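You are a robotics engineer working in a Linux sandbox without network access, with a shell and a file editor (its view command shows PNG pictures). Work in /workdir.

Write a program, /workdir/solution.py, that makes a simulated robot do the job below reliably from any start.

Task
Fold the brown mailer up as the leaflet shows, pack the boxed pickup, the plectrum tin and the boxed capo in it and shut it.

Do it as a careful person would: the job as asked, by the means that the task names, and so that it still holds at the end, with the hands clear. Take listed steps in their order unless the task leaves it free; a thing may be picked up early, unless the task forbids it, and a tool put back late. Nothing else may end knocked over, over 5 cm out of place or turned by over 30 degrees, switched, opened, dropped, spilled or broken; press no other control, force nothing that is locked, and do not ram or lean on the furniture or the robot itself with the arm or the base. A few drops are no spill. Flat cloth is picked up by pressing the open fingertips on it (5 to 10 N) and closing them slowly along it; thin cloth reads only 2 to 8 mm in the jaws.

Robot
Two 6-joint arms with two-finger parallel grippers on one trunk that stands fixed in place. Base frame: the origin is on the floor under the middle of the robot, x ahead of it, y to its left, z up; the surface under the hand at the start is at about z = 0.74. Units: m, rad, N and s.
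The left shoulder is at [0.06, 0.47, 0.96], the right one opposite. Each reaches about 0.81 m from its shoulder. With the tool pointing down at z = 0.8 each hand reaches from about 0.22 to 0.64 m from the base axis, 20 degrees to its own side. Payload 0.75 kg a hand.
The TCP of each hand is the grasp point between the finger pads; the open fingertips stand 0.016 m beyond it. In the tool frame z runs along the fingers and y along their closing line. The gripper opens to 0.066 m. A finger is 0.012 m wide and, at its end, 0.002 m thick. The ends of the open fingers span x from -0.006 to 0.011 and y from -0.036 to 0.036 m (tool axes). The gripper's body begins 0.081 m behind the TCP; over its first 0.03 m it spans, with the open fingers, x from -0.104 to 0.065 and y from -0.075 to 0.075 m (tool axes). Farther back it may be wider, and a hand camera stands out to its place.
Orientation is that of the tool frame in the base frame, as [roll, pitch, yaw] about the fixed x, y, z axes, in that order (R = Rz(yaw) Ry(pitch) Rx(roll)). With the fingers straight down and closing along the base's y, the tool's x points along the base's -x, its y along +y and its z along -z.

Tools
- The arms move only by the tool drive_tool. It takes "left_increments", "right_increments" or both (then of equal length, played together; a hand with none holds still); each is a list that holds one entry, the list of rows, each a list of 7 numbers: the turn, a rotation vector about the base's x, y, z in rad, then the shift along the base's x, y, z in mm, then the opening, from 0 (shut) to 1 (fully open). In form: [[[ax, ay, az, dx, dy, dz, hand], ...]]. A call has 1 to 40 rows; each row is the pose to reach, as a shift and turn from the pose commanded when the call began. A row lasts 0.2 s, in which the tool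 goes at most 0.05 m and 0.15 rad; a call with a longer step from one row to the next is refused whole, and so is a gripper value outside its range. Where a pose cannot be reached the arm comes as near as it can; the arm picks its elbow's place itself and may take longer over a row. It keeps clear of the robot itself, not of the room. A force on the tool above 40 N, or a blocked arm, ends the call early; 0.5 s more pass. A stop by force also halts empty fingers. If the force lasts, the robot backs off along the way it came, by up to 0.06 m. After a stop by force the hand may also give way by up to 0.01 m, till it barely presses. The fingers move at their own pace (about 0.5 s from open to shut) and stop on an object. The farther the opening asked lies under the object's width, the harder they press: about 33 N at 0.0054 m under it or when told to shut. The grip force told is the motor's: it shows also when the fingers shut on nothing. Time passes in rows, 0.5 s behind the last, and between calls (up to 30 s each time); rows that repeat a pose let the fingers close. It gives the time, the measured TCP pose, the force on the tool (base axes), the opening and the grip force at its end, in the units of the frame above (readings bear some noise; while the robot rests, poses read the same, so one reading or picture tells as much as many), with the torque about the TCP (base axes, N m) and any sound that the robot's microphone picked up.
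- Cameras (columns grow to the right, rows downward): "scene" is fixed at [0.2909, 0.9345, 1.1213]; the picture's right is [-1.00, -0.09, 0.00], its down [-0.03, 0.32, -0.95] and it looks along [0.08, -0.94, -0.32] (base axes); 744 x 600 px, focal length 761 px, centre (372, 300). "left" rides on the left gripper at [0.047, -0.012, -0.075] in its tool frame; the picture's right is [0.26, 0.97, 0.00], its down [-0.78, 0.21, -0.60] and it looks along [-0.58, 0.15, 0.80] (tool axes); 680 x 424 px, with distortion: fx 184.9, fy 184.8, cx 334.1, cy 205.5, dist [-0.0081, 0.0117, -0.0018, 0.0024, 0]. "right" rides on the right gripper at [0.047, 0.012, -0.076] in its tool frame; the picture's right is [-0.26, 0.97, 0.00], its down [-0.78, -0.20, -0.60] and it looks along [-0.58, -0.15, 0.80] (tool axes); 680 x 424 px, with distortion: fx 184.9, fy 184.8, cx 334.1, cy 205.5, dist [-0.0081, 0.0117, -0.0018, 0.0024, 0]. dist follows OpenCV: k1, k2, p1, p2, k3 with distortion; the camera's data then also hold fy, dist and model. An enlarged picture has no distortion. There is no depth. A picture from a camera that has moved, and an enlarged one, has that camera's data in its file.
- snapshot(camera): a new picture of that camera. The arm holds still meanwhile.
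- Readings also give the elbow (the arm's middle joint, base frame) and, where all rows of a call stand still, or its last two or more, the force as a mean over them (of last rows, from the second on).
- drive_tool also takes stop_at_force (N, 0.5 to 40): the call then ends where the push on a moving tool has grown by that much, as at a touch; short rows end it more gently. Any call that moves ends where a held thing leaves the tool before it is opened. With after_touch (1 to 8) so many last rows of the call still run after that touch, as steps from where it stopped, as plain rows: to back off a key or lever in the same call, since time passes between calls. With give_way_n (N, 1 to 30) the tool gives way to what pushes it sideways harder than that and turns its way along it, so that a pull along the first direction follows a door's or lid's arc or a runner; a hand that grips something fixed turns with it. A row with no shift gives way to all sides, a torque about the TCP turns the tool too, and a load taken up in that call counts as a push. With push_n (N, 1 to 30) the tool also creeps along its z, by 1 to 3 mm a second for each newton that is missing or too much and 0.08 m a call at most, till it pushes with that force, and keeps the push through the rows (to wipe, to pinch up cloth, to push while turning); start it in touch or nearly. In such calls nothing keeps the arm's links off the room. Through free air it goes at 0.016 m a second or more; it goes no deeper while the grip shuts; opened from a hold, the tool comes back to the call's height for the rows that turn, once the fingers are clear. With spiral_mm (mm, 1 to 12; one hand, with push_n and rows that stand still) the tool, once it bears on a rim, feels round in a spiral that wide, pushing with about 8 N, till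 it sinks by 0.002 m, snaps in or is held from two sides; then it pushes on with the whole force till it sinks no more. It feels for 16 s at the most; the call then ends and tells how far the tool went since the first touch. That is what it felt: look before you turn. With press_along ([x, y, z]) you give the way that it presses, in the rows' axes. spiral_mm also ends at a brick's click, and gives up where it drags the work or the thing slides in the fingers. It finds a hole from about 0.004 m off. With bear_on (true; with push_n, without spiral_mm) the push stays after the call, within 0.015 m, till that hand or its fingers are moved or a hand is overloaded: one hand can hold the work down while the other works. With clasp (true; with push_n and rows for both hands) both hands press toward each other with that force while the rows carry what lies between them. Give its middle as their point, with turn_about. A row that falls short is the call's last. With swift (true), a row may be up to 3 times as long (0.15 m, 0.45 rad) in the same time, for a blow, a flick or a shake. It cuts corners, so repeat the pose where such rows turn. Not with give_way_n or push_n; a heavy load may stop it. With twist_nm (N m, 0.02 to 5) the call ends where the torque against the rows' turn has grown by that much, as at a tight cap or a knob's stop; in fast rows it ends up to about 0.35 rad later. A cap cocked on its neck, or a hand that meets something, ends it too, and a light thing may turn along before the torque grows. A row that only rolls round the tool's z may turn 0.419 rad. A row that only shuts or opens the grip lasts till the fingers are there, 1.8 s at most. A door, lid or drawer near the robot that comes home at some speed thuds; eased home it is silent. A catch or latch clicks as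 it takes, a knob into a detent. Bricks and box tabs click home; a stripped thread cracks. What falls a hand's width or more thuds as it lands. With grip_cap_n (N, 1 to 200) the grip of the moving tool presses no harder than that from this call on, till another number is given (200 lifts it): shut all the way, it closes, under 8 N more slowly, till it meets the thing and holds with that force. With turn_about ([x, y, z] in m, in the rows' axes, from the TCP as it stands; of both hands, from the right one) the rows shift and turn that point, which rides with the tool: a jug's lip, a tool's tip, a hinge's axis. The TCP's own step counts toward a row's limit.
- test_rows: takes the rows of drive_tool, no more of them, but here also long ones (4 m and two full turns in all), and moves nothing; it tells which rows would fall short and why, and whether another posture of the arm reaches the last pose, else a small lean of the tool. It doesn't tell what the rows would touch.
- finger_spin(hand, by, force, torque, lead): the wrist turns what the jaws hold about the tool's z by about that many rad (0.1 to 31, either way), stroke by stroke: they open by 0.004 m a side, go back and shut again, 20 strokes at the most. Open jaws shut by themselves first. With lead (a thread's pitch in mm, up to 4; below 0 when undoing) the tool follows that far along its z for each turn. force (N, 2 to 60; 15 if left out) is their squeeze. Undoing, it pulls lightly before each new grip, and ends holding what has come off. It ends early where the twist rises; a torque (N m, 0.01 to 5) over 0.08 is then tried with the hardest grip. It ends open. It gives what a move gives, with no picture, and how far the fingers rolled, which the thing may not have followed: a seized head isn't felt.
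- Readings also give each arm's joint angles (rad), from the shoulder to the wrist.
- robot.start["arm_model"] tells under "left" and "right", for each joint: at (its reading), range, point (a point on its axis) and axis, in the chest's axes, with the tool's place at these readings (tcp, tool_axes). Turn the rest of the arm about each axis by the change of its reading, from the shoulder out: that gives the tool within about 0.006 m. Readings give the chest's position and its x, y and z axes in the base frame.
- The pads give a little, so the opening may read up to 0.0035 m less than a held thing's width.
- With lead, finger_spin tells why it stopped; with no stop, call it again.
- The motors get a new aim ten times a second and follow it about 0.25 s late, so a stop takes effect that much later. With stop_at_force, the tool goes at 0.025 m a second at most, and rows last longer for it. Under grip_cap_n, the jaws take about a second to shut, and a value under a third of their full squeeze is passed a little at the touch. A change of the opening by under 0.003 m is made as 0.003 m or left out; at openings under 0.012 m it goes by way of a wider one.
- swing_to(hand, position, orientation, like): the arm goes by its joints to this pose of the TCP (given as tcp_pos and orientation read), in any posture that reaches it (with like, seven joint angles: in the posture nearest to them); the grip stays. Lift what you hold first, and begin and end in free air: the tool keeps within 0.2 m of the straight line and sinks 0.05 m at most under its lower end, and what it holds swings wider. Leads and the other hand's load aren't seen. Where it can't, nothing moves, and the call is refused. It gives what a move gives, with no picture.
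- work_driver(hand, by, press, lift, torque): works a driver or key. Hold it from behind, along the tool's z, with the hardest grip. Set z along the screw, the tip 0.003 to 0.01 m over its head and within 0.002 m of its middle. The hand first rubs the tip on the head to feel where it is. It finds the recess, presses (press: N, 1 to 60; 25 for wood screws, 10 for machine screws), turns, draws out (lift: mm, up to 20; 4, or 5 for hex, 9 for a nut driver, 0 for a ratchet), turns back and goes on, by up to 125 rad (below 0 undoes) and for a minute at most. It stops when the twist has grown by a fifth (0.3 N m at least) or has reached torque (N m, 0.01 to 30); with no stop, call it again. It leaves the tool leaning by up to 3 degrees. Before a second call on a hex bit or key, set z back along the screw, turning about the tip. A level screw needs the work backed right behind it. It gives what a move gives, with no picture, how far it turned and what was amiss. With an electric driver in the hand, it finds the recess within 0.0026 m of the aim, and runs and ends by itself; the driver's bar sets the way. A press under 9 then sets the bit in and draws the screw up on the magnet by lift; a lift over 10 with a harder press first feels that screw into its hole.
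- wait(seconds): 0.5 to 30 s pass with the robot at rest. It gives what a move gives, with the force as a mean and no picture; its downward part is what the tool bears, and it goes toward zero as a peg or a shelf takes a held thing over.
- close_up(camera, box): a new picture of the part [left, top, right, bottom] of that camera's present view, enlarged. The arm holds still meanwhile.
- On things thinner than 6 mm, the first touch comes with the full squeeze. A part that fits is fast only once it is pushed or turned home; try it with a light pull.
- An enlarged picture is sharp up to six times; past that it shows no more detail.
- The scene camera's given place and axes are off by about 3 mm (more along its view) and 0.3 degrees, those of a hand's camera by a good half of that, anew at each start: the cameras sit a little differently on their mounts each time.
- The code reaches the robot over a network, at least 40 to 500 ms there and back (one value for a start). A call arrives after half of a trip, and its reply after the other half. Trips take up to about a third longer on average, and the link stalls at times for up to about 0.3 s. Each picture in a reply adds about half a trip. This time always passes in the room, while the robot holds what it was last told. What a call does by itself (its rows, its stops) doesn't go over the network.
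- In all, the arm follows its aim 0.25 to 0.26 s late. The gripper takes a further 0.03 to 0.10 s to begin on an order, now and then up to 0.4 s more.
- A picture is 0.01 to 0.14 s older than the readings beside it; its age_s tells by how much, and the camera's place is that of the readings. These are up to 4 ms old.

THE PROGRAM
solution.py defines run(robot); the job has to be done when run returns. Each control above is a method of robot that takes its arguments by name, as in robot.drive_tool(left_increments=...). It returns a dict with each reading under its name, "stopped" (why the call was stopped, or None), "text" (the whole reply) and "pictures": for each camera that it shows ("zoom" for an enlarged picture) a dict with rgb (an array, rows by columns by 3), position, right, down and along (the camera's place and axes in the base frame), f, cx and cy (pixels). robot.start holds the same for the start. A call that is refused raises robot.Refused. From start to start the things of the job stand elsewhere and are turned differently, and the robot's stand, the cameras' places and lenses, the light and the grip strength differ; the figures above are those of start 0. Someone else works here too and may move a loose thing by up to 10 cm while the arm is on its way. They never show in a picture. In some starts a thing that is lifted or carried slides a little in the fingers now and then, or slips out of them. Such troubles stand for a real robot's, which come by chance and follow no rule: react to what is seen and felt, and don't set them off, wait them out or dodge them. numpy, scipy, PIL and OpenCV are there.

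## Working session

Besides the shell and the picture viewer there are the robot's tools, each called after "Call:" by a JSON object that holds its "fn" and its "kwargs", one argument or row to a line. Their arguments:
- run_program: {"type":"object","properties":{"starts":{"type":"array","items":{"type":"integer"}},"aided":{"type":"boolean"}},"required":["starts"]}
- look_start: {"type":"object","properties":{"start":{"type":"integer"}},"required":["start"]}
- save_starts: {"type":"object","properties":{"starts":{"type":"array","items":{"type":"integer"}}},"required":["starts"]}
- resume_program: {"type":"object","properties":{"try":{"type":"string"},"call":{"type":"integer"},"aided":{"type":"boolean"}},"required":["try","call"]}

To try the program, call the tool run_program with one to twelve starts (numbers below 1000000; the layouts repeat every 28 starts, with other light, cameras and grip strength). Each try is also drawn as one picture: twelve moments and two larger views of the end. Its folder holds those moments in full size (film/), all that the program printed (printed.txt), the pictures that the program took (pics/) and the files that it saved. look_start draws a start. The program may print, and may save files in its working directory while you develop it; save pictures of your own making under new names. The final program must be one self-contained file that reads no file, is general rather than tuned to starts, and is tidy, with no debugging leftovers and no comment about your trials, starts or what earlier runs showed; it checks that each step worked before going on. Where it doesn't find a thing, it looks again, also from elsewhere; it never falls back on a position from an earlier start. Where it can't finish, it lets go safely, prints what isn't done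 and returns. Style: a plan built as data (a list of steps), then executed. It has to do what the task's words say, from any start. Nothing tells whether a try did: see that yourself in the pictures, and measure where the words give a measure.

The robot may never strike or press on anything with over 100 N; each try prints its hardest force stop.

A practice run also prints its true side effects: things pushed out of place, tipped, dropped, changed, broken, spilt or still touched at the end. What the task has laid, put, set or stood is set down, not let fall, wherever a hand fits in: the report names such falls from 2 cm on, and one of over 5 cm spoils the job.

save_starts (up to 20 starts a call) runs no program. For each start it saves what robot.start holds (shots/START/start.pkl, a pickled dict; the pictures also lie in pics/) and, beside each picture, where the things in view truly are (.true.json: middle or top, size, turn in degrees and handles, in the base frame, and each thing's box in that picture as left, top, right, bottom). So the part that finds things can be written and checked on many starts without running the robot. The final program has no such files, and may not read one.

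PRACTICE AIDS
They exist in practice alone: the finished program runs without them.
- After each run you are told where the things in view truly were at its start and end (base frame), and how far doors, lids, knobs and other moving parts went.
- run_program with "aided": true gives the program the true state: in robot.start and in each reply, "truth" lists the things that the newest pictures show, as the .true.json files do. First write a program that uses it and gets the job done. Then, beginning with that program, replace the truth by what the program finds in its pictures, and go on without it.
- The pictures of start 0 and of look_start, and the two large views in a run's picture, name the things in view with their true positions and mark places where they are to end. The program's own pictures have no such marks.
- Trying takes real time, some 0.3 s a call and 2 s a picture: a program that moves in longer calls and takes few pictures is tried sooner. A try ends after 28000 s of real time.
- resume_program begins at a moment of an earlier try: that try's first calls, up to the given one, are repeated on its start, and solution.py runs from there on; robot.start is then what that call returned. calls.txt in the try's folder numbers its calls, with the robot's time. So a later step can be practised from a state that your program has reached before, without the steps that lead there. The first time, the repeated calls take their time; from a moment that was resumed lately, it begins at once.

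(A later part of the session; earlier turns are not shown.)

```bash
cd /workdir; cat src/d_room.py src/f_job.py src/g_stroke.py
```

```text
# ------------------------------------------------------------------ keeping clear

PARKED = vec(0, -0.3, 1.3, 0, 1.9, 0)
REARED = {1: vec(0, -0.3, 1.9, 0, 0.4, 0), -1: vec(0, -0.3, 1.9, 0, -0.4, 0)}
Block = namedtuple("Block", "rot centre half")
FURNITURE = [Block(np.eye(3), vec(400, 0, TABLE - 100), vec(900, 1200, 100)),
             Block(np.eye(3), vec(-20, 0, 633), vec(200, 1200, 200)),
             Block(rot_y(0.35), vec(780, 120, 830), vec(90, 420, 190))]

# Balls (x, y, z, radius; tool axes) that enclose the gripper's body and one finger when shut.
BODY_BALLS = np.array([(0, y, -90, 25) for y in (-60, -20, 20, 60)]
                      + [(48, 0, -84, 24), (-45, 0, -110, 24), (-89, 0, -117, 36),
                         (-8, 0, -130, 36), (-4, 0, -185, 42)], float)
FINGER_BALLS = np.array([(3, 1, 11, 5), (2, 4, 0, 8), (-4, 8, -14, 9), (7, 8, -14, 8),
                         (-10, 12, -32, 11), (8, 12, -32, 11), (-14, 16, -52, 14),
                         (13, 16, -52, 14), (-1, 16, -70, 17)], float)
PANEL_LOW = np.array([(*panel.outline.min(axis=0), -CARD / 2) for panel in PANELS.values()])
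PANEL_HIGH = np.array([(*panel.outline.max(axis=0), CARD / 2) for panel in PANELS.values()])


def balls(arm, q, gap):
    """Rows (x, y, z, radius) of balls around the fingers (first), the hand and the arm."""
    pos, rot, _, points = arm.chain(q + arm.offset)
    finger = FINGER_BALLS + vec(0, gap / 2, 0, 0)
    hand = np.concatenate([finger, finger * vec(1, -1, 1, 1), BODY_BALLS])
    t = np.linspace(0, 1, 6)[:, None]
    links = [points[3] + t * (points[2] - points[3]), points[2] + t * (points[1] - points[2])]
    return np.column_stack([np.concatenate([pos + hand[:, :3] @ rot.T] + links),
                            np.concatenate([hand[:, 3], np.full(12, 42.0)])])


def stack(blocks):
    return Block(*map(np.array, zip(*blocks)))


def from_blocks(spheres, blocks):
    """For each ball, its distance from the nearest of some stacked blocks."""
    local = np.abs((spheres[None, :, :3] - blocks.centre[:, None]) @ blocks.rot)
    return (np.linalg.norm(np.maximum(local - blocks.half[:, None], 0), axis=2).min(axis=0)
            - spheres[:, 3])


def from_balls(spheres, others):
    return (cdist(spheres[:, :3], others[:, :3]) - others[:, 3]).min(axis=1) - spheres[:, 3] - 10


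def panel_blocks(mailer):
    rots, shifts = mailer.frames()
    centres = carry((rots, shifts), np.arange(len(NAMES)), (PANEL_LOW + PANEL_HIGH) / 2)
    return list(map(Block, rots, centres, (PANEL_HIGH - PANEL_LOW) / 2))


class Room:
    """What one arm has to keep clear of: blocks, and the other arm where it stands."""

    def __init__(self, arm, other, blocks):
        self.arm, self.blocks = arm, stack(blocks)
        self.other = balls(other, other.goal, other.way.gap)

    def clearance(self, q, gap):
        spheres = balls(self.arm, q, gap)
        return min(from_blocks(spheres, self.blocks).min(), from_balls(spheres, self.other).min())

    def passable(self, a, b, gap, margin):
        """Whether the straight way from one posture to another keeps a margin all along."""
        length, t = np.abs(b - a) @ vec(650, 650, 520, 240, 240, 110) + 1, 0.0
        ends = [min(self.clearance(q, gap) - 2, margin) for q in (a, b)]
        while t < 1:
            needed = min(margin, ends[0] + t * length / 8, ends[1] + (1 - t) * length / 8)
            spare = self.clearance(a + t * (b - a), gap) - needed
            if spare < 0:
                return False
            t += max(spare, 12) / length
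        return True

    def route(self, start, goal, gap, margin=22):
        """Postures that lead from one posture to another."""
        if self.passable(start, goal, gap, margin):
            return [goal]
        random, trees = np.random.default_rng(0), ([[start]], [[goal]])
        for attempt in range(1500):
            grown, facing = trees[attempt % 2], trees[1 - attempt % 2]
            branch = grown[random.integers(len(grown)) if random.random() < 0.5 else 0]
            pull = random.random() * 0.7
            q = (branch[-1] * (1 - pull) + facing[0][0] * pull
                 + random.normal(vec(0, -0.5, -0.2, 0, 0, 0), 1) * random.uniform(0.08, 0.4))
            q = np.clip(q, *self.arm.limits)
            if (q[4] * np.sign(goal[4]) < 0.25 or self.clearance(q, gap) < margin + 5
                    or not self.passable(branch[-1], q, gap, margin)):
                continue
            grown.append(branch + [q])
            for other in sorted(facing, key=lambda path: np.abs(path[-1] - q).sum())[:2]:
                if self.passable(q, other[-1], gap, margin):
                    path = grown[-1] + other[::-1]
                    return (path[::-1] if attempt % 2 else path)[1:]
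        raise Failed(f"no free way for the {self.arm.name} arm")
# ------------------------------------------------------------------ moving and looking

PLACE = {"x": 30.0, "y": 30.0, "yaw": 10.0}


class Job:
    """The robot, and what it knows of the things on the table."""

    def __init__(self, robot):
        self.robot, self.rig = robot, Rig(robot)
        self.arms = self.rig.arms
        self.cameras = {name: View(robot.start["pictures"][name], arm)
                        for name, arm in self.arms.items()}
        self.random = np.random.default_rng(1)
        self.mailer = None
        self.things = {}

    def room(self, name):
        blocks = FURNITURE + list(self.things.values())
        if self.mailer:
            blocks += panel_blocks(self.mailer)
        return Room(self.arms[name], self.arms[OTHER[name]], blocks)

    def travel(self, name, q, gap=JAWS, rest=2):
        arm = self.arms[name]
        if arm.goal[4] * q[4] < 0:
            self.travel(name, REARED[np.sign(arm.goal[4])], arm.way.gap, rest=0)
            self.rig.play({name: arm.jointwise([REARED[np.sign(q[4])]], arm.way.gap)}, 0)
        route = self.room(name).route(arm.goal, q, max(gap, arm.way.gap))
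        arm.bias = np.zeros(6)
        self.rig.play({name: arm.jointwise(route, gap)}, rest)

    def park(self, name):
        if np.abs(self.arms[name].goal - PARKED).max() > 0.01:
            self.travel(name, PARKED, rest=0)

    def snap(self, name):
        return View(self.robot.snapshot(camera=name)["pictures"][name], self.arms[name])

    def view_from(self, name, q):
        self.travel(name, q, rest=3)
        return self.snap(name)

    def viewpoints(self, name, target, distances, scatter, count):
        """Free postures in which a hand's camera faces a target."""
        arm, room, found = self.arms[name], self.room(name), []
        for _ in range(count * 25):
            azimuth, closing = self.random.uniform(0, 360, 2)
            rot = attitude(azimuth, self.random.uniform(0, 50), closing)
            eye = (target + self.random.normal(0, scatter, 3) * vec(1, 1, 0)
                   - rot[:, 2] * self.random.uniform(*distances))
            q = arm.solve(Way(eye + rot @ (TIP - self.cameras[name].mount[0]), rot))
            if (q is not None and q[4] > 0.4 and abs(q[3]) < 1.7 and abs(q[5]) < 2.8
                    and q[2] > 0.5 and room.clearance(q, JAWS) > 40):
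                found.append(q)
                if len(found) == count:
                    break
        return found

    def overview(self, name, x, y):
        side = SIDES[name]
        return self.view_from(name, self.arms[name].solve(
            Way(vec(x, y, 990), attitude(90 * side, 20, 90))))


def park_both(job):
    for name in SIDES:
        job.rig.swing(name, PARKED)


def survey(job):
    """Find the flat blank, and learn from views of it where both hands truly are."""
    views = [job.overview("left", 300, 200)]
    score, job.mailer = find_blank(views)
    if score < 0.45:
        raise Failed("the mailer is not in view")
    arms = list(job.arms.values())
    job.mailer = fit(views, job.mailer, PLACE, (24, 18, 14, 10, 7, 5), arms)
    for name, side in SIDES.items():
        options = [q for q in job.viewpoints(name, job.mailer.point(40, 40 * side - 20, 0),
                                             (180, 280), 50, 90)
                   if job.cameras[name].imagined(q).edges(job.mailer)[3].sum() > 170]
        taken = [max(options, key=lambda q: job.arms[name].tip(q)[0][2])]
        while len(taken) < 8:
            taken.append(max(options, key=lambda q: min(
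                np.linalg.norm((q - other) * vec(2, 2, 2, 1.3, 1.3, 0.6)) for other in taken)))
        while taken:
            q = taken.pop(0)
            views.append(job.view_from(name, q))
            job.arms[name].camera_shift = camera_shift([v for v in views if v.arm.name == name])
            job.mailer = fit(views, job.mailer, PLACE, (24, 16, 10, 6, 4, 3), arms)
            taken.sort(key=lambda other: np.abs(other - q).max())
        job.park(name)
    for arm in arms:
        arm.way = Way(*arm.tip(arm.goal), JAWS)
    good, total = agreement(views, job.mailer)
    if good < 0.75 * total:
        raise Failed("the views of the blank do not agree")
# ------------------------------------------------------------------ strokes

# One moment of a stroke: the hand's way point, and the mailer as it should then be.
Moment = namedtuple("Moment", "way mailer")
HALF_ROLL = np.diag([-1.0, -1.0, 1.0])
STIFF = 335  # nearer than this to its shoulder, an arm is too stiff to press gently


def at(mailer, place, rot, gap=0.0, finger=0, force=(0, 0, 0)):
    """A moment with the fingertips, or that of one finger, at a place; all in the mailer's axes."""
    rot = mailer.rot @ rot
    pos = mailer.point(*place) - rot[:, 1] * finger * gap / 2
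    return Moment(Way(pos, rot, gap, mailer.rot @ vec(*force)), mailer)


def about_u(angle):
    return rot_x(np.radians(angle))


def about_v(angle):
    return rot_y(np.radians(angle))


def about_w(angle):
    return rot_z(np.radians(angle))


Choice = namedtuple("Choice", "score name stroke start swept")


def rate(job, name, stroke, bent, others):
    """A stroke with the room (mm) that an arm has all along it, or None if there is none."""
    arm, postures = job.arms[name], []
    for moment in stroke:
        q = arm.solve(moment.way, bent)
        if q is None or (postures and np.abs(q - postures[-1]).max() > 1.3):
            return None
        postures.append(q)
    postures = np.array(postures)
    worst = 120 * min((postures - arm.limits[0]).min(), (arm.limits[1] - postures).min(),
                      (postures[:, 2].min() - arm.crook - 0.13) * 0.6,
                      (np.abs(postures[:, 4]).min() - 0.2) * 0.6)
    around, swept = stack(FURNITURE[1:] + list(job.things.values())), []
    for q, (way, mailer) in zip(postures, stroke):
        spheres = balls(arm, q, way.gap)
        below = stack(FURNITURE[:1] + panel_blocks(mailer))
        worst = min(worst, from_blocks(spheres, around).min() + 5, from_balls(spheres, others).min(),
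                    from_blocks(spheres[2 * len(FINGER_BALLS):], below).min() + 5)
        if worst < 0:
            return None
        swept.append(spheres)
    return Choice(worst, name, stroke, postures[0], np.concatenate(swept))


def choices(job, name, strokes, others=None, ample=15, dislike=0.3):
    """The strokes that an arm has room for, best first; earlier ones are preferred."""
    other = job.arms[OTHER[name]]
    others = balls(other, other.goal, other.way.gap) if others is None else others
    found = []
    for rank, stroke in enumerate(strokes):
        rolled = [Moment(way._replace(rot=way.rot @ HALF_ROLL), mailer) for way, mailer in stroke]
        for option, bent in itertools.product((stroke, rolled), (1, -1)):
            choice = rate(job, name, option, bent, others)
            if choice:
                twist = abs(choice.start[5]) / 3 + max(abs(choice.start[3]) - 2, 0) + 3 * (1 - bent)
                found.append(choice._replace(score=min(choice.score, ample) - dislike * rank - twist))
        if found and max(choice.score for choice in found) > ample - dislike * rank - 1:
            break
    return sorted(found, key=lambda choice: -choice.score)


def best_choice(job, name, strokes, *wishes):
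    for choice in choices(job, name, strokes, *wishes):
        return choice
    raise Failed(f"no room for the {name} hand")


def get_ready(job, choice):
    job.travel(choice.name, choice.start, choice.stroke[0].way.gap)
    job.rig.trim(choice.name)


def carry_on(job, name, moments, speed=50, **options):
    """Follow moments of a stroke; if the other hand holds the mailer, it braces against them."""
    other = job.arms[OTHER[name]]
    stations = {name: job.arms[name].cartesian([moment.way for moment in moments], speed, 35)}
    if other.way.force[2] < 0:
        yielding = rot_z(other.goal[0])[:, 1]
        stations[other.name] = [
            (other.goal, other.way._replace(
                force=UP * other.way.force[2] - 0.75 * yielding * (yielding @ way.force)))
            for _, way in stations[name]]
    job.rig.play(stations, **options)
    job.mailer = moments[-1].mailer


def perform(job, name, strokes, speed=50, upto=None):
    """Make the best of some strokes, or its first moments; returns the moments that are left."""
    choice = best_choice(job, name, strokes)
    get_ready(job, choice)
    carry_on(job, name, choice.stroke[1:upto], speed)
    return choice.stroke[upto:] if upto else []


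def holds(mailer, name, places, press, later):
    """Ways to press the mailer down at one of some places, while it takes some later shapes."""
    shoulder = vec(60, 470 * SIDES[name], 0)
    for (u, v), lean, turn, across in itertools.product(
            places, (30, 42, 15, 52), (0, -25, 25, -50, 50), (1, 0)):
        back = shoulder - mailer.point(u, v, 0)
        azimuth = np.degrees(np.arctan2(back[1], back[0])) - mailer["yaw"] + turn
        rot = attitude(azimuth, lean, azimuth + 90 * across)
        level = CARD + 5 * sind(lean) * across
        moments = [at(mailer, (u, v, level + height), rot, 24.0 * across, force=(0, 0, -force))
                   for height, force in ((25, 0), (0, 0), (0, press))]
        yield moments + [Moment(moments[-1].way, shape) for shape in later]


def take_hold(job, name, places, press, *tasks):
    """Press the mailer down in a way that leaves room for the other hand's coming strokes."""
    parked = balls(job.arms[name], PARKED, JAWS)
    works = [best_choice(job, OTHER[name], strokes, parked) for strokes in tasks]
    shapes = [moment.mailer for work in works for moment in work.stroke[::-3]]
    hold = best_choice(job, name, holds(job.mailer, name, places, press, shapes),
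                       np.concatenate([work.swept for work in works]), 8, 0.03)
    get_ready(job, hold)
    carry_on(job, name, hold.stroke[1:3])
    job.arms[name].sliding *= 0.3


def let_go(job, name, rise=30):
    """Ease off, and draw the hand back along its fingers."""
    way = job.arms[name].way._replace(force=np.zeros(3))
    job.rig.follow(name, [way, way._replace(pos=way.pos - way.rot[:, 2] * rise)], rest=0)


def drags(name, paths, gap, closings, press):
    """Ways to press on a thing and draw it along; a path lists points with the mailer's shapes."""
    shoulder = vec(60, 470 * SIDES[name], 0)
    for path, lean, closing in itertools.product(paths, (20, 8, 32, 45), closings):
        points = np.array([point for point, _ in path])
        back = shoulder - points.mean(axis=0)
        azimuth = np.degrees(np.arctan2(back[1], back[0]))
        rot = attitude(azimuth, lean, azimuth + 90 if closing is None else closing)
        rise = UP * (5 * abs(rot[2, 0]) - 1)
        pull = unit(points[-1] - points[0] + UP * 1e-6) * 0.3 * press - UP * press
        (first, before), (last, after) = path[0], path[-1]
        yield ([Moment(Way(first + rise + UP * 35, rot, gap), before),
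                Moment(Way(first + rise, rot, gap), before),
                Moment(Way(first + rise, rot, gap, -UP * press), before)]
               + [Moment(Way(point + rise, rot, gap, pull), shape) for point, shape in path]
               + [Moment(Way(last + rise, rot, gap), after),
                  Moment(Way(last + rise + UP * 35, rot, gap), after)])


def in_step(job, strokes, speed):
    """Both hands follow their strokes, passing each moment together."""
    stations = {name: [] for name in strokes}
    for moments in zip(*strokes.values()):
        ends = {name: stations[name][-1] if stations[name] else None for name in strokes}
        count = max(len(job.arms[name].cartesian([moment.way], speed, 35, ends[name]))
                    for name, moment in zip(strokes, moments))
        for name, moment in zip(strokes, moments):
            stations[name] += job.arms[name].cartesian([moment.way], speed, 35, ends[name], count)
    job.rig.play(stations)
    job.mailer = moments[0].mailer


def slide_mailer(job, x, y, yaw):
    """Press on the mailer with both hands and slide it to another place."""
    m = job.mailer
    shapes = [m.but({key: m[key] + t * (goal - m[key]) for key, goal in zip(PLACE, (x, y, yaw))})
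              for t in np.linspace(0, 1, 5)]
    strokes, others = {}, balls(job.arms["left"], PARKED, JAWS)
    for name, places in (("right", (-135, -205, -60)), ("left", (135, 60, 205, 0))):
        paths = [[(shape.point(0, v, CARD), shape) for shape in shapes] for v in places
                 if min(job.arms[name].radius(shape.point(0, v, 0)) for shape in shapes) > STIFF]
        for choice in choices(job, name, drags(name, paths, 0.0, [None], 6), others)[:1]:
            get_ready(job, choice)
            strokes[name] = choice.stroke[1:]
            others = choice.swept[:3 * len(choice.swept) // len(choice.stroke)]
    if not strokes:
        raise Failed("no room to slide the mailer")
    in_step(job, strokes, 45)


def slide_board(job, x, y):
    """Press on the board between the goods and slide it to another place."""
    rot, centre, half = job.things["board"]
    step = vec(x, y, centre[2]) - centre
    paths = [[(centre + rot @ vec(across, along, half[2]) + t * step, job.mailer) for t in (0, 1)]
             for along, across in ((39, 0), (-39, 0), (0, 48), (0, -48), (20, 45), (-20, -45))]
    heading = np.degrees(np.arctan2(rot[1, 1], rot[0, 1]))
    perform(job, "right", drags("right", paths, 0.0, [heading], 8))
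    job.things = {name: block._replace(centre=block.centre + step)
                  for name, block in job.things.items()}
```

```bash
cd /workdir; cat src/h_fold.py dev/hook.py dev/x.py dev/dry.sh dev/p.sh dev/build.sh
```

```text
# ------------------------------------------------------------------ folding

def grip(mailer, panel, u, v, heading, gap=0.0, force=(0, 0, 0), back=0.0):
    """A moment with the jaws about a panel; the hand lies towards a heading on the flat blank."""
    axes = mailer.frames()[0][NAMES.index(panel)]
    z = -axes @ vec(cosd(heading), sind(heading), 0)
    rot = np.stack([np.cross(axes[:, 2], z), axes[:, 2], z], axis=1)
    return Moment(Way(mailer.on(panel, u, v) - z * back, rot, gap, mailer.rot @ vec(*force)), mailer)


def ear_lift(m, wall, side, lean):
    """A fingertip pushes on the edge of an ear that lies flat, and takes it up by friction."""
    s, ear = SIDES[side], f"{side} {wall} ear"
    u = 82 if wall == "back" else -82

    def moment(angle, outside, rise, push, press=0.0):
        turn = about_w(90 * s)
        rot = turn @ about_v(6 - 0.3 * angle) @ attitude(90, lean * s, 0)
        radial, onward = vec(cosd(angle), 0, sind(angle)), vec(-sind(angle), 0, cosd(angle))
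        place = 56.4 * radial + vec(outside, 0, rise + 5 * sind(abs(lean)))
        force = onward * min(angle / 11, 1.3) * (push > 0) - radial * push - UP * press
        return at(m.but({ear: angle}), vec(u, 94.8 * s, 0) + turn @ place, rot, 56.0, 1, turn @ force)

    engage = [moment(0, 5, 25, 0), moment(0, 5, 6, 0), moment(0, 5, 0, 0, 3), moment(0, -1, 0, 8, 3),
              moment(0, -1, 0, 8)]
    lift = [moment(angle, -1 - angle / 15, 0, 8) for angle in (5, 12, 24, 36, 48)]
    return engage + lift + [moment(34, -3, 0, 5), moment(22, -2, 0, 0), moment(22, 9, 0, 0),
                            moment(22, 9, 20, 0)]


def ear_raise(m, wall, side, slant, peak, bends=(45, 35)):
    """Pinch an ear that stands a little off the table, and raise its wall by it."""
    s, ear, out = SIDES[side], f"{side} {wall} ear", 1 if wall == "back" else -1
    heading = np.degrees(np.arctan2(s * cosd(slant), out * sind(slant)))

    def moment(angle, gap=0.0):
        lifting = np.interp(angle, (0, 15, 30, 50), (0, 4, 2.5, 2.5))
        shape = m.but({wall: angle, ear: np.interp(angle, (0, peak), bends)})
        return grip(shape, ear, 106 * out, 120 * s, heading, gap,
                    lifting * vec(-out * sind(angle), 0, cosd(angle)))

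    held = moment(m[wall]).way
    under = held.pos + held.rot[:, 1] * 17
    under[2] -= (under - held.rot[:, 1] * 17)[2] - TABLE - 6 - 5 * abs(held.rot[2, 0])
    outward = m.rot @ vec(0, s, 0)
    approach = [Moment(Way(under + outward * away + UP * rise, held.rot, 34.0), m)
                for away, rise in ((42, 25), (42, 2), (8, 0))]
    return approach + [moment(angle) for angle in np.linspace(m[wall], peak, 5)]


def wing_over(m, side, slant, peak, place):
    """Pinch a wing, draw the blank to a place by it, and fold the back wall far over."""
    s = SIDES[side]

    def moment(shape, angle, lid=0.0, gap=0.0, back=0.0):
        return grip(shape.but({"back": angle, "lid": lid}), side + " wing", 205, 122 * s,
                    s * (90 - slant), gap, back=back)

    def pressing(angle):
        way, shape = moment(there, angle, 9)
        rot = moment(there, 128).way.rot
        return Moment(Way(way.pos + rot[:, 1] * 10 * -np.sign(rot[2, 1]), rot, 22.0), shape)

    end, start = m.moved(place), m["back"]
    there, beyond = (end.moved(end.point(u, 0, 0)[:2]) for u in (-35, -12))
    return ([moment(m, start, 0, 45, 50), moment(m, start, 0, 45), moment(m, start),
             moment(m, 58), moment(beyond, 58)]
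            + [moment(beyond.moved((there["x"], there["y"]), share), angle, lid)
               for share, angle, lid in ((0.4, 78, 7), (0.8, 97, 9), (1, 116, 9), (1, 134, 8))]
            + [pressing(136), pressing(peak), pressing(136)]
            + [moment(there, angle, lid) for angle, lid in ((134, 6), (110, 3), (86, 0))]
            + [moment(end, 86), moment(end, 86, 0, 45), moment(end, 86, 0, 45, 50)])


def ear_in(m, wall, side, peak, azimuths, lean, height, standoff):
    """Shut fingers push an ear round the end of its standing wall, and beyond its place."""
    s, ear, out = SIDES[side], f"{side} {wall} ear", 1 if wall == "back" else -1

    def moment(angle, spare=0.0, reach=44.0, rise=0.0, load=0.0):
        shape = m.but({ear: angle})
        azimuth = s * np.interp(angle, (0, peak), azimuths) + m["yaw"]
        pos = shape.on(ear, out * (61.5 + height), s * (94.8 + reach), -standoff - spare)
        onward = shape.frames()[0][NAMES.index(ear)][:, 2]
        return Moment(Way(pos + UP * rise, attitude(azimuth, lean, azimuth + 90), 0.0,
                          onward * load), shape)

    rest = 0.6 * peak
    return ([moment(0, 8, 85, 25), moment(0, 8, 80), moment(0, 5)]
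            + [moment(angle, load=1.3) for angle in np.linspace(15, peak, 7)]
            + [moment(angle, load=0.5) for angle in np.linspace(peak, rest, 4)[1:]]
            + [moment(rest, 14), moment(rest, 40, rise=35)])


def wall_top(m, side, v, slant, press):
    """Pinch the front wall from its top edge, set it upright and press it on the table."""
    s = SIDES[side]

    def moment(angle, gap=0.0, back=0.0, force=0.0):
        return grip(m.but({"front": angle}), "front", -100, v, s * (180 - slant), gap,
                    (0, 0, -force), back)

    return ([moment(m["front"], 45, 62), moment(m["front"], 45), moment(m["front"])]
            + [moment(angle) for angle in np.linspace(m["front"], 90, 3)[1:]]
            + [moment(90, force=press)])


def release(job, name, gap=36.0, back=50.0):
    """Open the jaws, and draw the hand back along its fingers."""
    way = job.arms[name].way._replace(force=np.zeros(3))
    opened = way._replace(gap=gap)
    job.rig.follow(name, [way, opened, opened._replace(pos=way.pos - way.rot[:, 2] * back)], rest=0)
import pickle, os, time, traceback
np.set_printoptions(precision=1, suppress=True, linewidth=200)
SHORT = {"front wall": "front", "back wall": "back", "lid": "lid", "tuck flap": "tuck"}
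for _s in SIDES:
    SHORT.update({_s + " inner wall": _s + " inner", _s + " wall top": _s + " top", _s + " outer wall": _s + " outer",
                  _s + " front ear": _s + " front ear", _s + " back ear": _s + " back ear", _s + " lid wing": _s + " wing"})
def abbr(k): return ''.join(w[0] for w in k.split()).upper() if ' ' in k else k
def mstr(m): return ' '.join('%s=%.0f' % (abbr(k), v) for k, v in m.items() if abs(v) >= 1.5)
class Proxy:
    def __init__(s, robot, n=0):
        s.r = robot; s.n = n; s.start = robot.start; s.Refused = robot.Refused; s.true = {}; s.items = {}; s.fresh = set(); s.t = 0; s.note(robot.start)
    def note(s, r):
        s.t = r.get('time_s', s.t)
        for t in r.get('truth') or []:
            n = t['name']
            if n == 'brown mailer':
                s.true.update(x=t['centre'][0] * 1000, y=t['centre'][1] * 1000, yaw=(t['yaw'] + 270) % 360 - 180, z=t['centre'][2] * 1000 - 741, tilt=t['tilt']); s.fresh |= {'x', 'y', 'yaw', 'z', 'tilt'}
            elif 'now' in t:
                k = SHORT.get(n[13:], n); s.true[k] = t['now']; s.fresh.add(k)
            else: s.items[n] = t
    def __getattr__(s, k):
        f = getattr(s.r, k)
        def g(**kw):
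            s.n += 1; r = f(**kw); s.fresh = set(); s.note(r)
            if r.get('stopped'): print('  STOP', s.n, r['stopped'])
            for w in ('click', 'thud', 'crack', 'sound', 'heard'):
                if w in r['text']:
                    print('  SOUND', s.n, [l for l in r['text'].split('\n') if w in l], {a: b for a, b in r.items() if 'sound' in a or 'hear' in a}); break
            return r
        return g
def cp(job, label):
    d = dict(arms={n: {k: (tuple(v) if k == 'way' else v) for k, v in a.__dict__.items()} for n, a in job.arms.items()},
             mailer=job.mailer and dict(job.mailer), things={k: tuple(v) for k, v in job.things.items()}, true=job.robot.true, items=job.robot.items, pics=job.pics0,
             extra={k: v for k, v in job.__dict__.items() if k not in ('robot', 'rig', 'arms', 'cameras', 'mailer', 'things', 'pics0')})
    pickle.dump(d, open('cp_%d.pkl' % job.robot.n, 'wb')); print('== CP', job.robot.n, label, 't=%.0f' % job.robot.t)
def begin(robot):
    if not RESUME:
        job = Job(Proxy(robot)); job.pics0 = {k: v for k, v in robot.start.items() if k != 'truth'}; return job
    d = pickle.load(open('/workdir/runs/%s/cp_%d.pkl' % RESUME, 'rb'))
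    p = Proxy(robot, RESUME[1]); p.start = d['pics']; p.true = d['true']; p.items = d['items']; job = Job(p); job.pics0 = d['pics']
    for n, a in job.arms.items(): a.__dict__.update({k: v for k, v in d['arms'][n].items() if k != 'limits'}); a.way = Way(*a.way)
    job.mailer = d['mailer'] and Mailer(d['mailer']); job.things = {k: Block(*v) for k, v in d['things'].items()}; job.__dict__.update(d['extra'])
    return job
def zoom(job, tag='', uvw=(0, 0, 50), size=420, adopt=False):
    p = job.pics0['pictures']['scene']; d = job.mailer.point(*uvw) / 1000 - p['position']; z = d @ p['along']
    x = p['f'] * (d @ p['right']) / z + p['cx']; y = p['f'] * (d @ p['down']) / z + p['cy']; h = min(size / 2000 * p['f'] / z, 299)
    x = np.clip(x, h * 1.24, 744 - h * 1.24); y = np.clip(y, h, 600 - h)
    job.robot.close_up(camera='scene', box=[int(x - h * 1.24), int(y - h), int(x + h * 1.24), int(y + h)])
    print(' ', job.robot.n, tag, 'T:', mstr({k: v for k, v in job.robot.true.items() if k in job.robot.fresh}))
    if adopt: adopt_truth(job)
def adopt_truth(job):
    job.mailer = job.mailer.but({k: v for k, v in job.robot.true.items() if k in job.mailer and k not in PLACE})
def tips(job, name):
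    a = job.arms[name]; p, r = a.tip(); M = job.mailer
    print('   ', name, 'tip', M.local(p), 'aim', M.local(a.way.pos), 'gap %.1f' % a.gap, 'F', np.array(job.rig.reply[name + '_contact_force']) @ M.rot)
def run(robot):
    job = begin(robot)
    try: experiment(job)
    except Exception: print(traceback.format_exc()[-900:])
    if HIDE: print(' ' * 1800)
HIDE = False
def W(job, uvw, az, lean, closing=None, gap=0., force=(0, 0, 0), finger=0):
    M = job.mailer; R = M.rot @ attitude(az, lean, az if closing is None else closing)
    low = -np.sign(R[2, 1]) if finger else 0
    return Way(M.point(*uvw) - R[:, 1] * low * finger * gap / 2, R, gap, M.rot @ vec(*force))
def goto(job, name, way):
    q = job.arms[name].solve(way)
    if q is None: raise Failed('unreach %s' % job.mailer.local(way.pos))
    job.travel(name, q, way.gap); job.rig.trim(name)
def ftip(job, name):
    a = job.arms[name]; p, r = a.tip(); M = job.mailer; low = -np.sign(r[2, 1])
    print('   ', name, 'finger', M.local(p + r[:, 1] * low * a.gap / 2), 'err', (p - a.way.pos) @ M.rot, 'gap %.1f' % a.gap, 'F', np.array(job.rig.reply[name + '_contact_force']) @ M.rot)
def hz(job, name, tag='', box=(200, 90, 470, 260)):
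    job.robot.close_up(camera=name, box=list(box))
    print(' ', job.robot.n, tag, 'T:', mstr({k: v for k, v in job.robot.true.items() if k in job.robot.fresh}))
def sync(job):
    "adopt truth incl. place, keeping the calibration's own offset"
    t = job.robot.true
    if not hasattr(job, 'gauge'): job.gauge = {k: job.mailer[k] - t[k] for k in PLACE}
    adopt_truth(job); job.mailer = job.mailer.but({k: t[k] + job.gauge[k] for k in PLACE})
def watch(job, name, moments, speed=50, cam=None, every=1):
    for i in range(0, len(moments), every):
        carry_on(job, name, moments[i:i + every], speed)
        a = job.arms[name]; print('    err', (a.tip()[0] - a.way.pos) @ job.mailer.rot, 'gap %.0f' % a.gap, end='')
        if cam == 'scene': zoom(job, '%d' % (i + every - 1))
        else:
            job.robot.snapshot(camera=cam or name); print(' ', job.robot.n, i + every - 1, 'T:', mstr({k: v for k, v in job.robot.true.items() if k in job.robot.fresh}))
def explain(job, name, stroke, bent=1, rolls=(0,1)):
    arm, other = job.arms[name], job.arms[OTHER[name]]
    for roll in [(np.eye(3), HALF_ROLL)[i] for i in rolls]:
        print(' roll')
        for way, mailer in stroke:
            q = arm.solve(way._replace(rot=way.rot @ roll), bent)
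            if q is None: print('   unreach', mailer.local(way.pos)); continue
            sp = balls(arm, q, way.gap); a = from_blocks(sp, stack(FURNITURE[1:] + list(job.things.values()))); b = from_blocks(sp, stack(FURNITURE[:1] + panel_blocks(mailer)))
            print('  ', mailer.local(way.pos).round(), np.round(q, 2).tolist(), 'around %.0f #%d card %.0f #%d' % (a.min(), a.argmin(), b[18:].min(), b[18:].argmin() + 18), 'other %.0f' % from_balls(sp, balls(other, other.goal, other.way.gap)).min())
def offline(run, call):
    global RESUME
    RESUME = (run, call)
    class R: start = {}; Refused = Exception
    return begin(R)
def desc(job, c):
    w, m = c.stroke[min(2, len(c.stroke) - 1)]; z = -w.rot[:, 2] @ m.rot; y = w.rot[:, 1] @ m.rot; x = w.rot[:, 0] @ m.rot
    return '%s %.0f at %s lean %.0f az %.0f close %.0f cam %s q345 %s' % (c.name, c.score, m.local(w.pos).round(), np.degrees(np.arccos(z[2])), np.degrees(np.arctan2(z[1], z[0])), np.degrees(np.arctan2(y[1], y[0])), x.round(1), c.start[3:].round(1))
def T(job,*keys): return ' '.join('%s=%.1f'%(abbr(k),job.robot.true[k]) for k in keys)
def go(job, name, strokes, speed=50, upto=None, every=None, cam='scene'):
    c=best_choice(job,name,strokes); get_ready(job,c)
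    if every: watch(job,name,c.stroke[1:upto],speed,cam,every)
    else: carry_on(job,name,c.stroke[1:upto],speed)
    return c.stroke[upto:]
def things(job):
    for k,n in (('order board','board'),('boxed pickup','pickup'),('plectrum tin','tin'),('boxed capo','capo')):
        t=job.robot.items.get(k)
        if t: job.things[n]=Block(rot_z(np.radians(t['yaw'])),np.array(t['centre'])*1000,np.array(t['size'])*500)
def sc(job,name,st,others=None): return ' '.join('%.0f%s'%(x.score,'+-'[int(x.start[4]<0)]) for x in choices(job,name,[st],others,ample=30)) or '.'
DRY = False
def dry():
    "run the experiment without physics"
    global DRY, zoom, sync, cp, hz, watch
    DRY = True; job = offline(*RESUME); t = [0]
    def play(stations, rest=1, **o):
        t[0] += .2 * (max(len(job.arms[n].commands(p)) for n, p in stations.items()) + rest) + .8
        for n in stations: job.arms[n].joints = job.arms[n].goal
    def swing(n, q): a = job.arms[n]; a.joints = a.goal = q; a.way = Way(*a.tip(q), a.way.gap); a.sent = a.chain(q)[:2]
    job.rig.play = play; job.rig.swing = swing; job.robot.wait = job.robot.snapshot = lambda **k: None
    zoom = sync = hz = lambda *a, **k: None
    cp = lambda job, label: print('== %s t=%.0f %s' % (label, t[0], mstr(job.mailer)))
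    watch = lambda job, name, moments, speed=50, *a: carry_on(job, name, moments, speed)
    c0 = time.time()
    try: experiment(job)
    except Exception: print(traceback.format_exc()[-700:])
    print('cpu %.0f s, robot %.0f s' % (time.time() - c0, t[0])); return job
_best = best_choice
def best_choice(job, name, strokes, *w):
    c = _best(job, name, strokes, *w); print('  *' if len(w) == 1 else ' ', desc(job, c)); return c
RESUME = ('044_start2',54)
def experiment(job):
    lifts=[ear_lift(job.mailer,'back','left',l) for l in (0,10,-10)]
    raises=lambda m:[ear_raise(m,'back','left',sl,80,(45,b)) for sl in (25,32,18) for b in (20,30)]
    take_hold(job,'right',[(40,0),(40,-30),(25,-30)],15,lifts,raises(lifts[0][-1].mailer))
    rest=go(job,'left',lifts,40,upto=4)
    carry_on(job,'left',rest[:1],40); carry_on(job,'left',rest[1:6],25); carry_on(job,'left',rest[6:],40); zoom(job,'ear'); sync(job)
    if job.mailer['left back ear']<12: return
    go(job,'left',raises(job.mailer),40); zoom(job,'raised')
    let_go(job,'right')
    rest=go(job,'right',[wing_over(job.mailer,'right',sl,155,(400,100,a)) for a in (0,6) for sl in (20,30,10)],40,upto=3); zoom(job,'wing')
    release(job,'left'); job.park('left'); cp(job,'wing')
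    watch(job,'right',rest[:8],50,'scene',2); job.robot.wait(seconds=30); zoom(job,'held')
    carry_on(job,'right',rest[8:13]); zoom(job,'back'); carry_on(job,'right',rest[13:]); zoom(job,'free'); job.park('right'); sync(job); cp(job,'back wall')
    for side in SIDES:
        s=SIDES[side]
        ears=[ear_in(job.mailer,'back',side,135,az,lean,h,6) for lean,h in ((50,12),(56,18)) for az in ((100,120),(85,120),(115,125),(115,135),(100,135))]
        take_hold(job,OTHER[side],[(-25,-20*s),(-25,-50*s)],15,ears)
        rest=go(job,side,ears,50,upto=10); job.robot.wait(seconds=30); carry_on(job,side,rest); zoom(job,'ear'); job.park(side); let_go(job,OTHER[side]); job.park(OTHER[side]); sync(job); cp(job,'ear')
    lifts=[ear_lift(job.mailer,'front','left',l) for l in (0,10,-10)]
    raises=lambda m:[ear_raise(m,'front','left',sl,65,(45,b)) for sl in (20,30,10) for b in (35,25)]
    take_hold(job,'right',[(-45,0),(-45,-30),(-45,20)],15,lifts,raises(lifts[0][-1].mailer))
    rest=go(job,'left',lifts,40,upto=4)
    carry_on(job,'left',rest[:1],40); carry_on(job,'left',rest[1:6],25); carry_on(job,'left',rest[6:],40); zoom(job,'ear'); sync(job)
    if job.mailer['left front ear']<12: return
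    go(job,'left',raises(job.mailer),40); zoom(job,'raised'); cp(job,'front raised')
    let_go(job,'right')
    rest=go(job,'right',[wall_top(job.mailer,'right',v,sl,8) for v in (-30,-50) for sl in (25,35,15)],40,upto=3); zoom(job,'top')
    release(job,'left'); job.park('left'); carry_on(job,'right',rest); zoom(job,'upright'); cp(job,'front held')
#!/bin/sh
cd /workdir; sh dev/build.sh dev/hook.py dev/x.py && cd dev && python3 -c "import sol; sol.dry()"
#!/bin/sh
# last run's printed
cd /workdir/runs; for d in $(ls -d $(ls | tail -1 | cut -c1-3)_*); do echo "#### $d"; grep -v '^ *$' $d/printed.txt | cut -c1-${1:-200}; done
#!/bin/sh
# build.sh [experiment files...] : concatenate src + extras into solution.py
cd /workdir
python3 - "$@" <<'P'
import sys,glob
parts=[open(f).read().rstrip('\n') for f in sorted(glob.glob('src/*.py'))+sys.argv[1:]]
s='\n\n\n'.join(p.lstrip('\n') for p in parts)+'\n'
open('solution.py','w').write(s); open('dev/sol.py','w').write(s)
compile(s,'solution.py','exec')
P
```

```bash
cd /workdir; cat src/c_vision.py; cat runs/050_start2/printed.txt; tail -22 runs/050_start2/calls.txt | cut -c1-200
```

```text
# ------------------------------------------------------------------ seeing the mailer

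# What the open fingers hide in the left hand's picture; the right one's is its mirror image.
FINGER_OUTLINES = (
    [(-20, 105), (80, 130), (281, 131), (277, 170), (172, 350), (136, 371), (95, 430), (-20, 430)],
    [(396, 163), (546, 232), (700, 252), (700, 430), (458, 430), (419, 366), (381, 190)])


def chart_blank():
    """A map of the flat blank in millimetres, and samples along all its edges and creases."""
    chart, samples = np.full((480, 520), -1, np.int16), []
    for index, panel in enumerate(PANELS.values()):
        cv2.fillPoly(chart, [np.int32((panel.outline + CHART_ORIGIN)[:, ::-1].round())], index)
        for a, b in zip(panel.outline, np.roll(panel.outline, -1, axis=0)):
            count, along = int(np.linalg.norm(b - a) / 4), unit(b - a)
            samples += [(index, *(a + (b - a) * (k + 0.5) / count), 0, along[1], -along[0], 0)
                        for k in range(count)]
    samples = np.array(samples)
    return chart, samples[:, 0].astype(int), samples[:, 1:4], samples[:, 4:]


CHART_ORIGIN = vec(150, 260)
CHART, EDGE_PANELS, EDGE_POINTS, EDGE_OUTWARD = chart_blank()


def dots(a, b):
    return np.sum(a * b, axis=-1)


def units(v):
    return v / (np.linalg.norm(v, axis=-1, keepdims=True) + 1e-9)


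def carry(frames, panels, points):
    return np.einsum("nij,nj->ni", frames[0][panels], points) + frames[1][panels]


def cast(frames, eye, rays):
    """For each ray, the first panel that it meets (or -1), and after how many of its lengths."""
    origins = np.einsum("pji,pj->pi", frames[0], eye - frames[1])[:, None]
    rays = rays @ frames[0]
    reach = -origins[..., 2] / np.where(np.abs(rays[..., 2]) < 1e-9, 1e-9, rays[..., 2])
    cells = origins[..., :2] + reach[..., None] * rays[..., :2] + CHART_ORIGIN + 0.5
    cells = np.clip(cells, 0, np.array(CHART.shape) - 1).astype(int)
    hit = (CHART[cells[..., 0], cells[..., 1]] == np.arange(len(NAMES))[:, None]) & (reach > 0)
    reach = np.where(hit, reach, np.inf)
    return np.where(hit.any(axis=0), reach.argmin(axis=0), -1), reach.min(axis=0)


class View:
    """A picture from a hand's camera."""

    def __init__(self, picture, arm):
        self.arm, self.joints = arm, arm.joints
        pos, rot = arm.chain(arm.joints)[:2]
        axes = np.stack([picture[key] for key in ("right", "down", "along")], axis=1)
        self.mount = ((np.array(picture["position"]) * 1000 - pos) @ rot, rot.T @ axes)
        self.focus = vec(picture["f"], picture["fy"])
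        self.centre = vec(picture["cx"], picture["cy"]) - 0.5
        self.lens = picture["dist"]
        self.rgb = cv2.GaussianBlur(picture["rgb"].astype(np.float32), (0, 0), 0.8)
        self.light = self.rgb.sum(axis=2) + 10
        self.tint = (self.rgb[..., 0] - self.rgb[..., 2]) / self.light
        free = np.pad(np.ones((self.light.shape[0] - 4, self.light.shape[1] - 4), np.float32), 2)
        for outline in map(np.array, FINGER_OUTLINES):
            if arm.name == "right":
                outline[:, 0] = 668 - outline[:, 0]
            cv2.fillPoly(free, [np.int32(outline)], 0)
        self.free, self.usable = free, free * (self.light > 85)

    def imagined(self, q):
        """The same camera with the arm in another posture."""
        view = copy.copy(self)
        view.joints, view.usable = q, self.free
        return view

    def pose(self):
        pos, rot = self.arm.chain(self.joints + self.arm.offset)[:2]
        return pos + rot @ (self.mount[0] + self.arm.camera_shift), rot @ self.mount[1]

    def project(self, points):
        eye, axes = self.pose()
        local = (points - eye) @ axes
        flat = np.clip(local[..., :2] / np.maximum(local[..., 2:], 1e-3), -3, 3)
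        x, y, r2 = flat[..., 0], flat[..., 1], dots(flat, flat)
        k1, k2, p1, p2, k3 = self.lens
        gain = 1 + r2 * (k1 + r2 * (k2 + r2 * k3)) + 2 * (p1 * y + p2 * x)
        return (flat * gain[..., None] + r2[..., None] * vec(p2, p1)) * self.focus + self.centre

    def sample(self, image, pixels):
        """Values of one of this view's images at an array (rows, columns, 2) of pixels."""
        return cv2.remap(image, pixels.astype(np.float32), None, cv2.INTER_LINEAR)

    def edges(self, mailer):
        """Edges of the mailer that this view should show, and which of them are its outline."""
        frames, eye = mailer.frames(), self.pose()[0]
        sight = carry(frames, EDGE_PANELS, EDGE_POINTS) - eye
        seen = self.sample(self.usable, self.project(eye + sight)[None])[0] > 0.99
        seen[0] |= not seen.any()
        panels, points, sight = EDGE_PANELS[seen], EDGE_POINTS[seen], sight[seen]
        normal = frames[0][panels, :, 2]
        outward = np.einsum("nij,nj->ni", frames[0][panels], EDGE_OUTWARD[seen])
        along = np.cross(normal, outward)
        across = units(np.cross(along, sight))
        across *= np.sign(dots(across, outward))[:, None]
        facing = -np.sign(dots(sight, normal))
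        points[:, 2] = facing * CARD / 2 * (facing * dots(normal, across) > 0)
        distance = np.linalg.norm(sight, axis=1)
        (own, reach), (near, _), (far, far_reach) = (
            cast(frames, eye, sight + across * (distance * pixels / self.focus[0])[:, None])
            for pixels in (-1.5, 2.5, 6))
        shown = (own == panels) | ((own < 0) & (np.abs(dots(units(sight), normal)) < 0.3))
        outline = (near < 0) & (far < 0)
        contrast = (far >= 0) & (near >= 0) & (
            (np.abs(dots(frames[0][far, :, 2], normal)) < 0.85) | ((far_reach - 1) * distance > 25))
        keep = shown & (outline | contrast)
        pixels = self.project(eye + sight[keep])
        tangent = units(self.project(eye + (sight + along)[keep]) - pixels)
        normals = tangent[:, ::-1] * vec(1, -1)
        normals *= np.sign(dots(self.project(eye + (sight + across)[keep]) - pixels, normals))[:, None]
        return panels[keep], points[keep], normals, outline[keep]

    def matches(self, mailer, radius):
        """For each such edge, the strongest one in the picture within radius pixels of it."""
        panels, points, normals, outline = self.edges(mailer)
        if not len(panels):
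            return Matches(panels, points, normals, normals, np.zeros(0), np.zeros(0), outline)
        pixels = self.project(carry(mailer.frames(), panels, points))
        steps = np.arange(-radius - 1.5, radius + 1.6, 0.5)
        lines = pixels[:, None] + normals[:, None] * steps[:, None]
        tint, light, usable = (self.sample(image, lines)
                               for image in (self.tint, self.light, self.usable))
        strength = np.where(outline[:, None], (tint[:, :-6] - tint[:, 6:]) / 0.05,
                            np.abs(np.log((light[:, :-6] + 1) / (light[:, 6:] + 1))) / 0.1)
        strength *= (usable[:, :-6] > 0.99) & (usable[:, 6:] > 0.99) & (tint[:, :-6] > 0.12)
        best = (np.sqrt(np.maximum(strength, 0)) * (1 - 0.3 * (steps[3:-3] / radius) ** 2)).argmax(1)
        miss = steps[3:-3][best]
        found = (strength[np.arange(len(best)), best] > 1) & (np.abs(miss) < radius)
        return Matches(panels, points, normals, pixels + normals * miss[:, None], miss,
                       found * np.where(outline, 1.0, 0.6), outline)


OFFSET_SPREAD = [0.02, 0.015, 0.02, 0.05, 0.03, 0.03]
Matches = namedtuple("Matches", "panels points normals targets miss weights outline")


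def fit(views, mailer, spreads, radii=(14, 10, 7, 5, 3, 3), arms=()):
    """Move the named values of the mailer, and the arms' calibration, till its edges fit."""
    def apply(x):
        for arm, offset in zip(arms, x[len(spreads):].reshape(-1, 6)):
            arm.offset = offset
        return mailer.but(dict(zip(spreads, x)))

    def misses(x):
        frames = apply(x).frames()
        return np.concatenate([dots(view.project(carry(frames, m.panels, m.points)) - m.targets,
                                    m.normals) for view, m in zip(views, matches)])

    expected = np.concatenate([[mailer[key] for key in spreads], np.zeros(6 * len(arms))])
    scale = np.concatenate([list(spreads.values())] + [OFFSET_SPREAD] * len(arms))
    x = np.concatenate([expected[:len(spreads)]] + [arm.offset for arm in arms])
    for radius in radii:
        matches = [view.matches(apply(x), radius) for view in views]
        trust = np.concatenate([m.weights for m in matches])
        miss = misses(x)
        slopes = np.stack([(misses(x + step) - miss) * 1e3 for step in np.diag(scale) / 1e3], axis=1)
        width, step = max(radius / 5, 0.7), np.zeros(len(x))
        for _ in range(8):
            weights = trust / (width ** 2 + (miss + slopes @ step) ** 2) / 8
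            step = -np.linalg.solve(slopes.T * weights @ slopes + np.eye(len(x)),
                                    slopes.T @ (weights * miss) + (x - expected) / scale)
        x = x + step * scale
    return apply(x)


def agreement(views, mailer, names=NAMES, within=2.0):
    """How many outline samples of some panels lie on an edge, and how many are in view."""
    good = total = 0
    for view in views:
        m = view.matches(mailer, 4)
        chosen = m.outline & np.isin(m.panels, [NAMES.index(name) for name in names])
        good += np.sum(chosen & (m.weights > 0) & (np.abs(m.miss) <= within))
        total += np.sum(chosen)
    return good, total


TABLE_GRID = np.stack(np.meshgrid(np.arange(-100, 900, 4.0), np.arange(-400, 760, 4.0), [TABLE],
                                  indexing="ij"), axis=-1)[:, :, 0]


def find_blank(views):
    """The place of the flat blank on the table, roughly, and the share of it that was seen."""
    on_table = (TABLE_GRID[..., 0] > 185) & (TABLE_GRID[..., 0] < 700)
    evidence = np.zeros(on_table.shape, np.float32)
    for view in views:
        pixels = view.project(TABLE_GRID)
        tint = view.sample(view.tint, pixels)
        usable = on_table & (view.sample(view.usable, pixels) > 0.99)
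        plain = tint[usable & (tint > 0) & (tint < 0.32)]
        if len(plain) > 200:
            split = cv2.threshold(np.uint8(plain * 750), 0, 1, cv2.THRESH_OTSU)[0] / 750
            evidence += usable * np.clip((tint - np.clip(split, 0.1, 0.21)) / 0.04, -1, 1)
    evidence, best = np.clip(evidence, -1, 1), (0.0, None)
    cells = np.stack(np.mgrid[-85:86, -85:86], axis=-1) * 4.0
    for yaw in range(-180, 180, 4):
        local = cells @ rot_z(np.radians(yaw))[:2, :2] + CHART_ORIGIN
        shape = cv2.remap(np.float32(CHART >= 0), np.float32(local[..., ::-1]), None,
                          cv2.INTER_NEAREST)
        pattern = 2 * shape - cv2.dilate(shape, np.ones((15, 15), np.uint8))
        scores = cv2.filter2D(evidence, -1, pattern, borderType=cv2.BORDER_CONSTANT) / shape.sum()
        cell = np.unravel_index(scores.argmax(), scores.shape)
        if scores[cell] > best[0]:
            best = (scores[cell], flat_mailer(*TABLE_GRID[cell][:2], float(yaw)))
    return best


def camera_shift(views):
    """How far a camera sits from its nominal place on the hand, told by the fingertips in view."""
    view = views[-1]
    light = np.percentile([other.light for other in views], 75, axis=0).astype(np.float32)
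    pos, rot = view.arm.chain(view.joints + view.arm.offset)[:2]
    corners = np.array([(12.2, 37.5, 2), (8.8, 33, 16), (-1.2, 33, 16), (-4, 33, 2)])
    points, ahead, inside = [], [], []
    for mirror in (vec(1, 1, 1), vec(1, -1, 1)):
        for a, b in zip(corners * mirror, corners[1:] * mirror):
            for t in np.linspace(0.2, 0.8, 8):
                points.append(a + t * (b - a))
                ahead.append(points[-1] + unit(b - a))
                inside.append(vec(4, 35, 2) * mirror)

    def project(local, shift):
        return view.project(pos + (local + shift) @ rot.T)

    shift = np.zeros(3)
    for radius in (12, 8, 4, 3, 3):
        pixels = project(np.array(points), shift)
        normals = units(project(np.array(ahead), shift) - pixels)[:, ::-1] * vec(1, -1)
        normals *= np.sign(dots(pixels - project(np.array(inside), shift), normals))[:, None]
        steps = np.linspace(-radius, radius, 61)
        profile = view.sample(light, pixels[:, None] + normals[:, None] * steps[:, None])
        dark, bright = profile.min(axis=1, keepdims=True), profile.max(axis=1, keepdims=True)
        level = np.clip((profile - dark) / (bright - dark + 1) * 2 - 0.5, 0, 1)
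        miss = radius * (1 - 2 * level.mean(axis=1))
        weights = (bright[:, 0] > 1.6 * dark[:, 0]) * 1.0
        slopes = np.stack([dots(project(np.array(points), shift + step) - pixels, normals)
                           for step in np.eye(3)], axis=1)
        shift = shift + np.linalg.solve(slopes.T * weights @ slopes + np.eye(3) * 0.3,
                                        slopes.T @ (weights * miss))
    return view.arm.camera_shift - shift
  * left 15 at [ 82. 128.   3.] lean 6 az 90 close 90 cam [-1.  0.  0.] q345 [-0.2  0.7 -0.5]
  * left 15 at [106. 109.  20.] lean 50 az 57 close 90 cam [-0.9  0.3  0.3] q345 [-0.9  1.2  0.5]
  right 7 at [40.  0.  6.] lean 42 az -147 close 123 cam [-0.6 -0.4 -0.7] q345 [-0.8  0.5  1.2]
  left 14 at [ 82. 128.   4.] lean 12 az 31 close 90 cam [-1.   0.   0.2] q345 [-0.3  0.9 -0.4]
  64 ear T: x=321 y=103 yaw=3 LBE=21
  left 15 at [106. 109.  20.] lean 50 az 57 close 90 cam [-0.9  0.3  0.3] q345 [-0.9  1.3  0.5]
  68 raised T: x=320 y=103 yaw=4 back=81 LBE=19
  right 6 at [  86. -122.  143.] lean 70 az -86 close 180 cam [-0.2 -0.3 -0.9] q345 [-1.6 -1.1  1.1]
  76 wing T: x=312 y=99 yaw=4 back=80 LBE=17
== CP 78 wing t=217
    err [-550.9 -249.7  354.5] gap 0  80 1 T: x=291 y=89 yaw=10
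    err [-427.8 -249.7  336.1] gap 0  82 3 T: x=291 y=89 yaw=10
    err [-348.3 -245.4  375.2] gap 0  84 5 T: x=291 y=89 yaw=10
    err [-306.1 -250.9  432.3] gap 22  86 7 T: x=291 y=89 yaw=10
  88 held T: x=291 y=89 yaw=10
  90 back T: x=291 y=89 yaw=10
  92 free T: x=291 y=89 yaw=10
== CP 95 back wall t=262
  * left 3 at [ 78. 139.   0.] lean 50 az 85 close -5 cam [ 0.1  0.6 -0.8] q345 [ 1.5 -0.9 -0.3]
  right 8 at [-25. -20.   5.] lean 30 az -95 close 175 cam [-0.1 -0.9 -0.5] q345 [ 0.6  0.5 -1. ]
  left 3 at [ 78. 139.   0.] lean 50 az 85 close -5 cam [ 0.1  0.6 -0.8] q345 [ 1.5 -0.9 -0.3]
  106 ear T: x=291 y=89 yaw=10 back=38 LBE=22
== CP 111 ear t=320
  * right 4 at [  78. -139.    0.] lean 50 az -100 close 170 cam [-0.1 -0.6 -0.8] q345 [ 1.6  0.7 -2.3]
  left 7 at [-25.  20.   5.] lean 30 az 59 close 149 cam [-0.4 -0.7  0.5] q345 [-1.1  0.6 -1.2]
  STOP 112 stopped in row 22 (left hand): the force on the tool passed its limit at 48 N (the readings are from after the stop); the commanded pose is now the measured one
)
         ~~~~~~~~~~^^^^^
  File "solution.py", line 1276, in experiment
    take_hold(job,OTHER[side],[(-25,-20*s),(-25,-50*s)],15,ears)
    ~~~~~~~~~^^^^^^^^^^^^^^^^^^^^^^^^^^^^^^^^^^^^^^^^^^^^^^^^^^^
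  File "solution.py", line 936, in take_hold
    get_ready(job, hold)
    ~~~~~~~~~^^^^^^^^^^^
  File "solution.py", line 889, in get_ready
    job.travel(choice.name, choice.start, choice.stroke[0].way.gap)
    ~~~~~~~~~~^^^^^^^^^^^^^^^^^^^^^^^^^^^^^^^^^^^^^^^^^^^^^^^^^^^^^
  File "solution.py", line 741, in travel
    self.rig.play({name: arm.jointwise(route, gap)}, rest)
    ~~~~~~~~~~~~~^^^^^^^^^^^^^^^^^^^^^^^^^^^^^^^^^^^^^^^^^
  File "solution.py", line 258, in play
    raise Failed(self.reply["stopped"])
<run_path>.Failed: stopped in row 22 (left hand): the force on the tool passed its limit at 48 N (the readings are from after the stop); the commanded pose is now the measured one

91 258.0 s drive_tool
92 258.1 s close_up
93 259.0 s drive_tool
94 260.5 s drive_tool
95 261.9 s drive_tool
96 263.4 s drive_tool
97 264.2 s drive_tool
98 264.9 s drive_tool
99 267.2 s drive_tool
100 269.2 s drive_tool
101 274.2 s drive_tool
102 275.2 s drive_tool
103 276.1 s drive_tool
104 306.7 s wait
105 309.7 s drive_tool
106 309.8 s close_up
107 314.0 s drive_tool
108 316.1 s drive_tool
109 318.1 s drive_tool
110 319.1 s drive_tool
111 320.3 s drive_tool
112 325.6 s drive_tool
```

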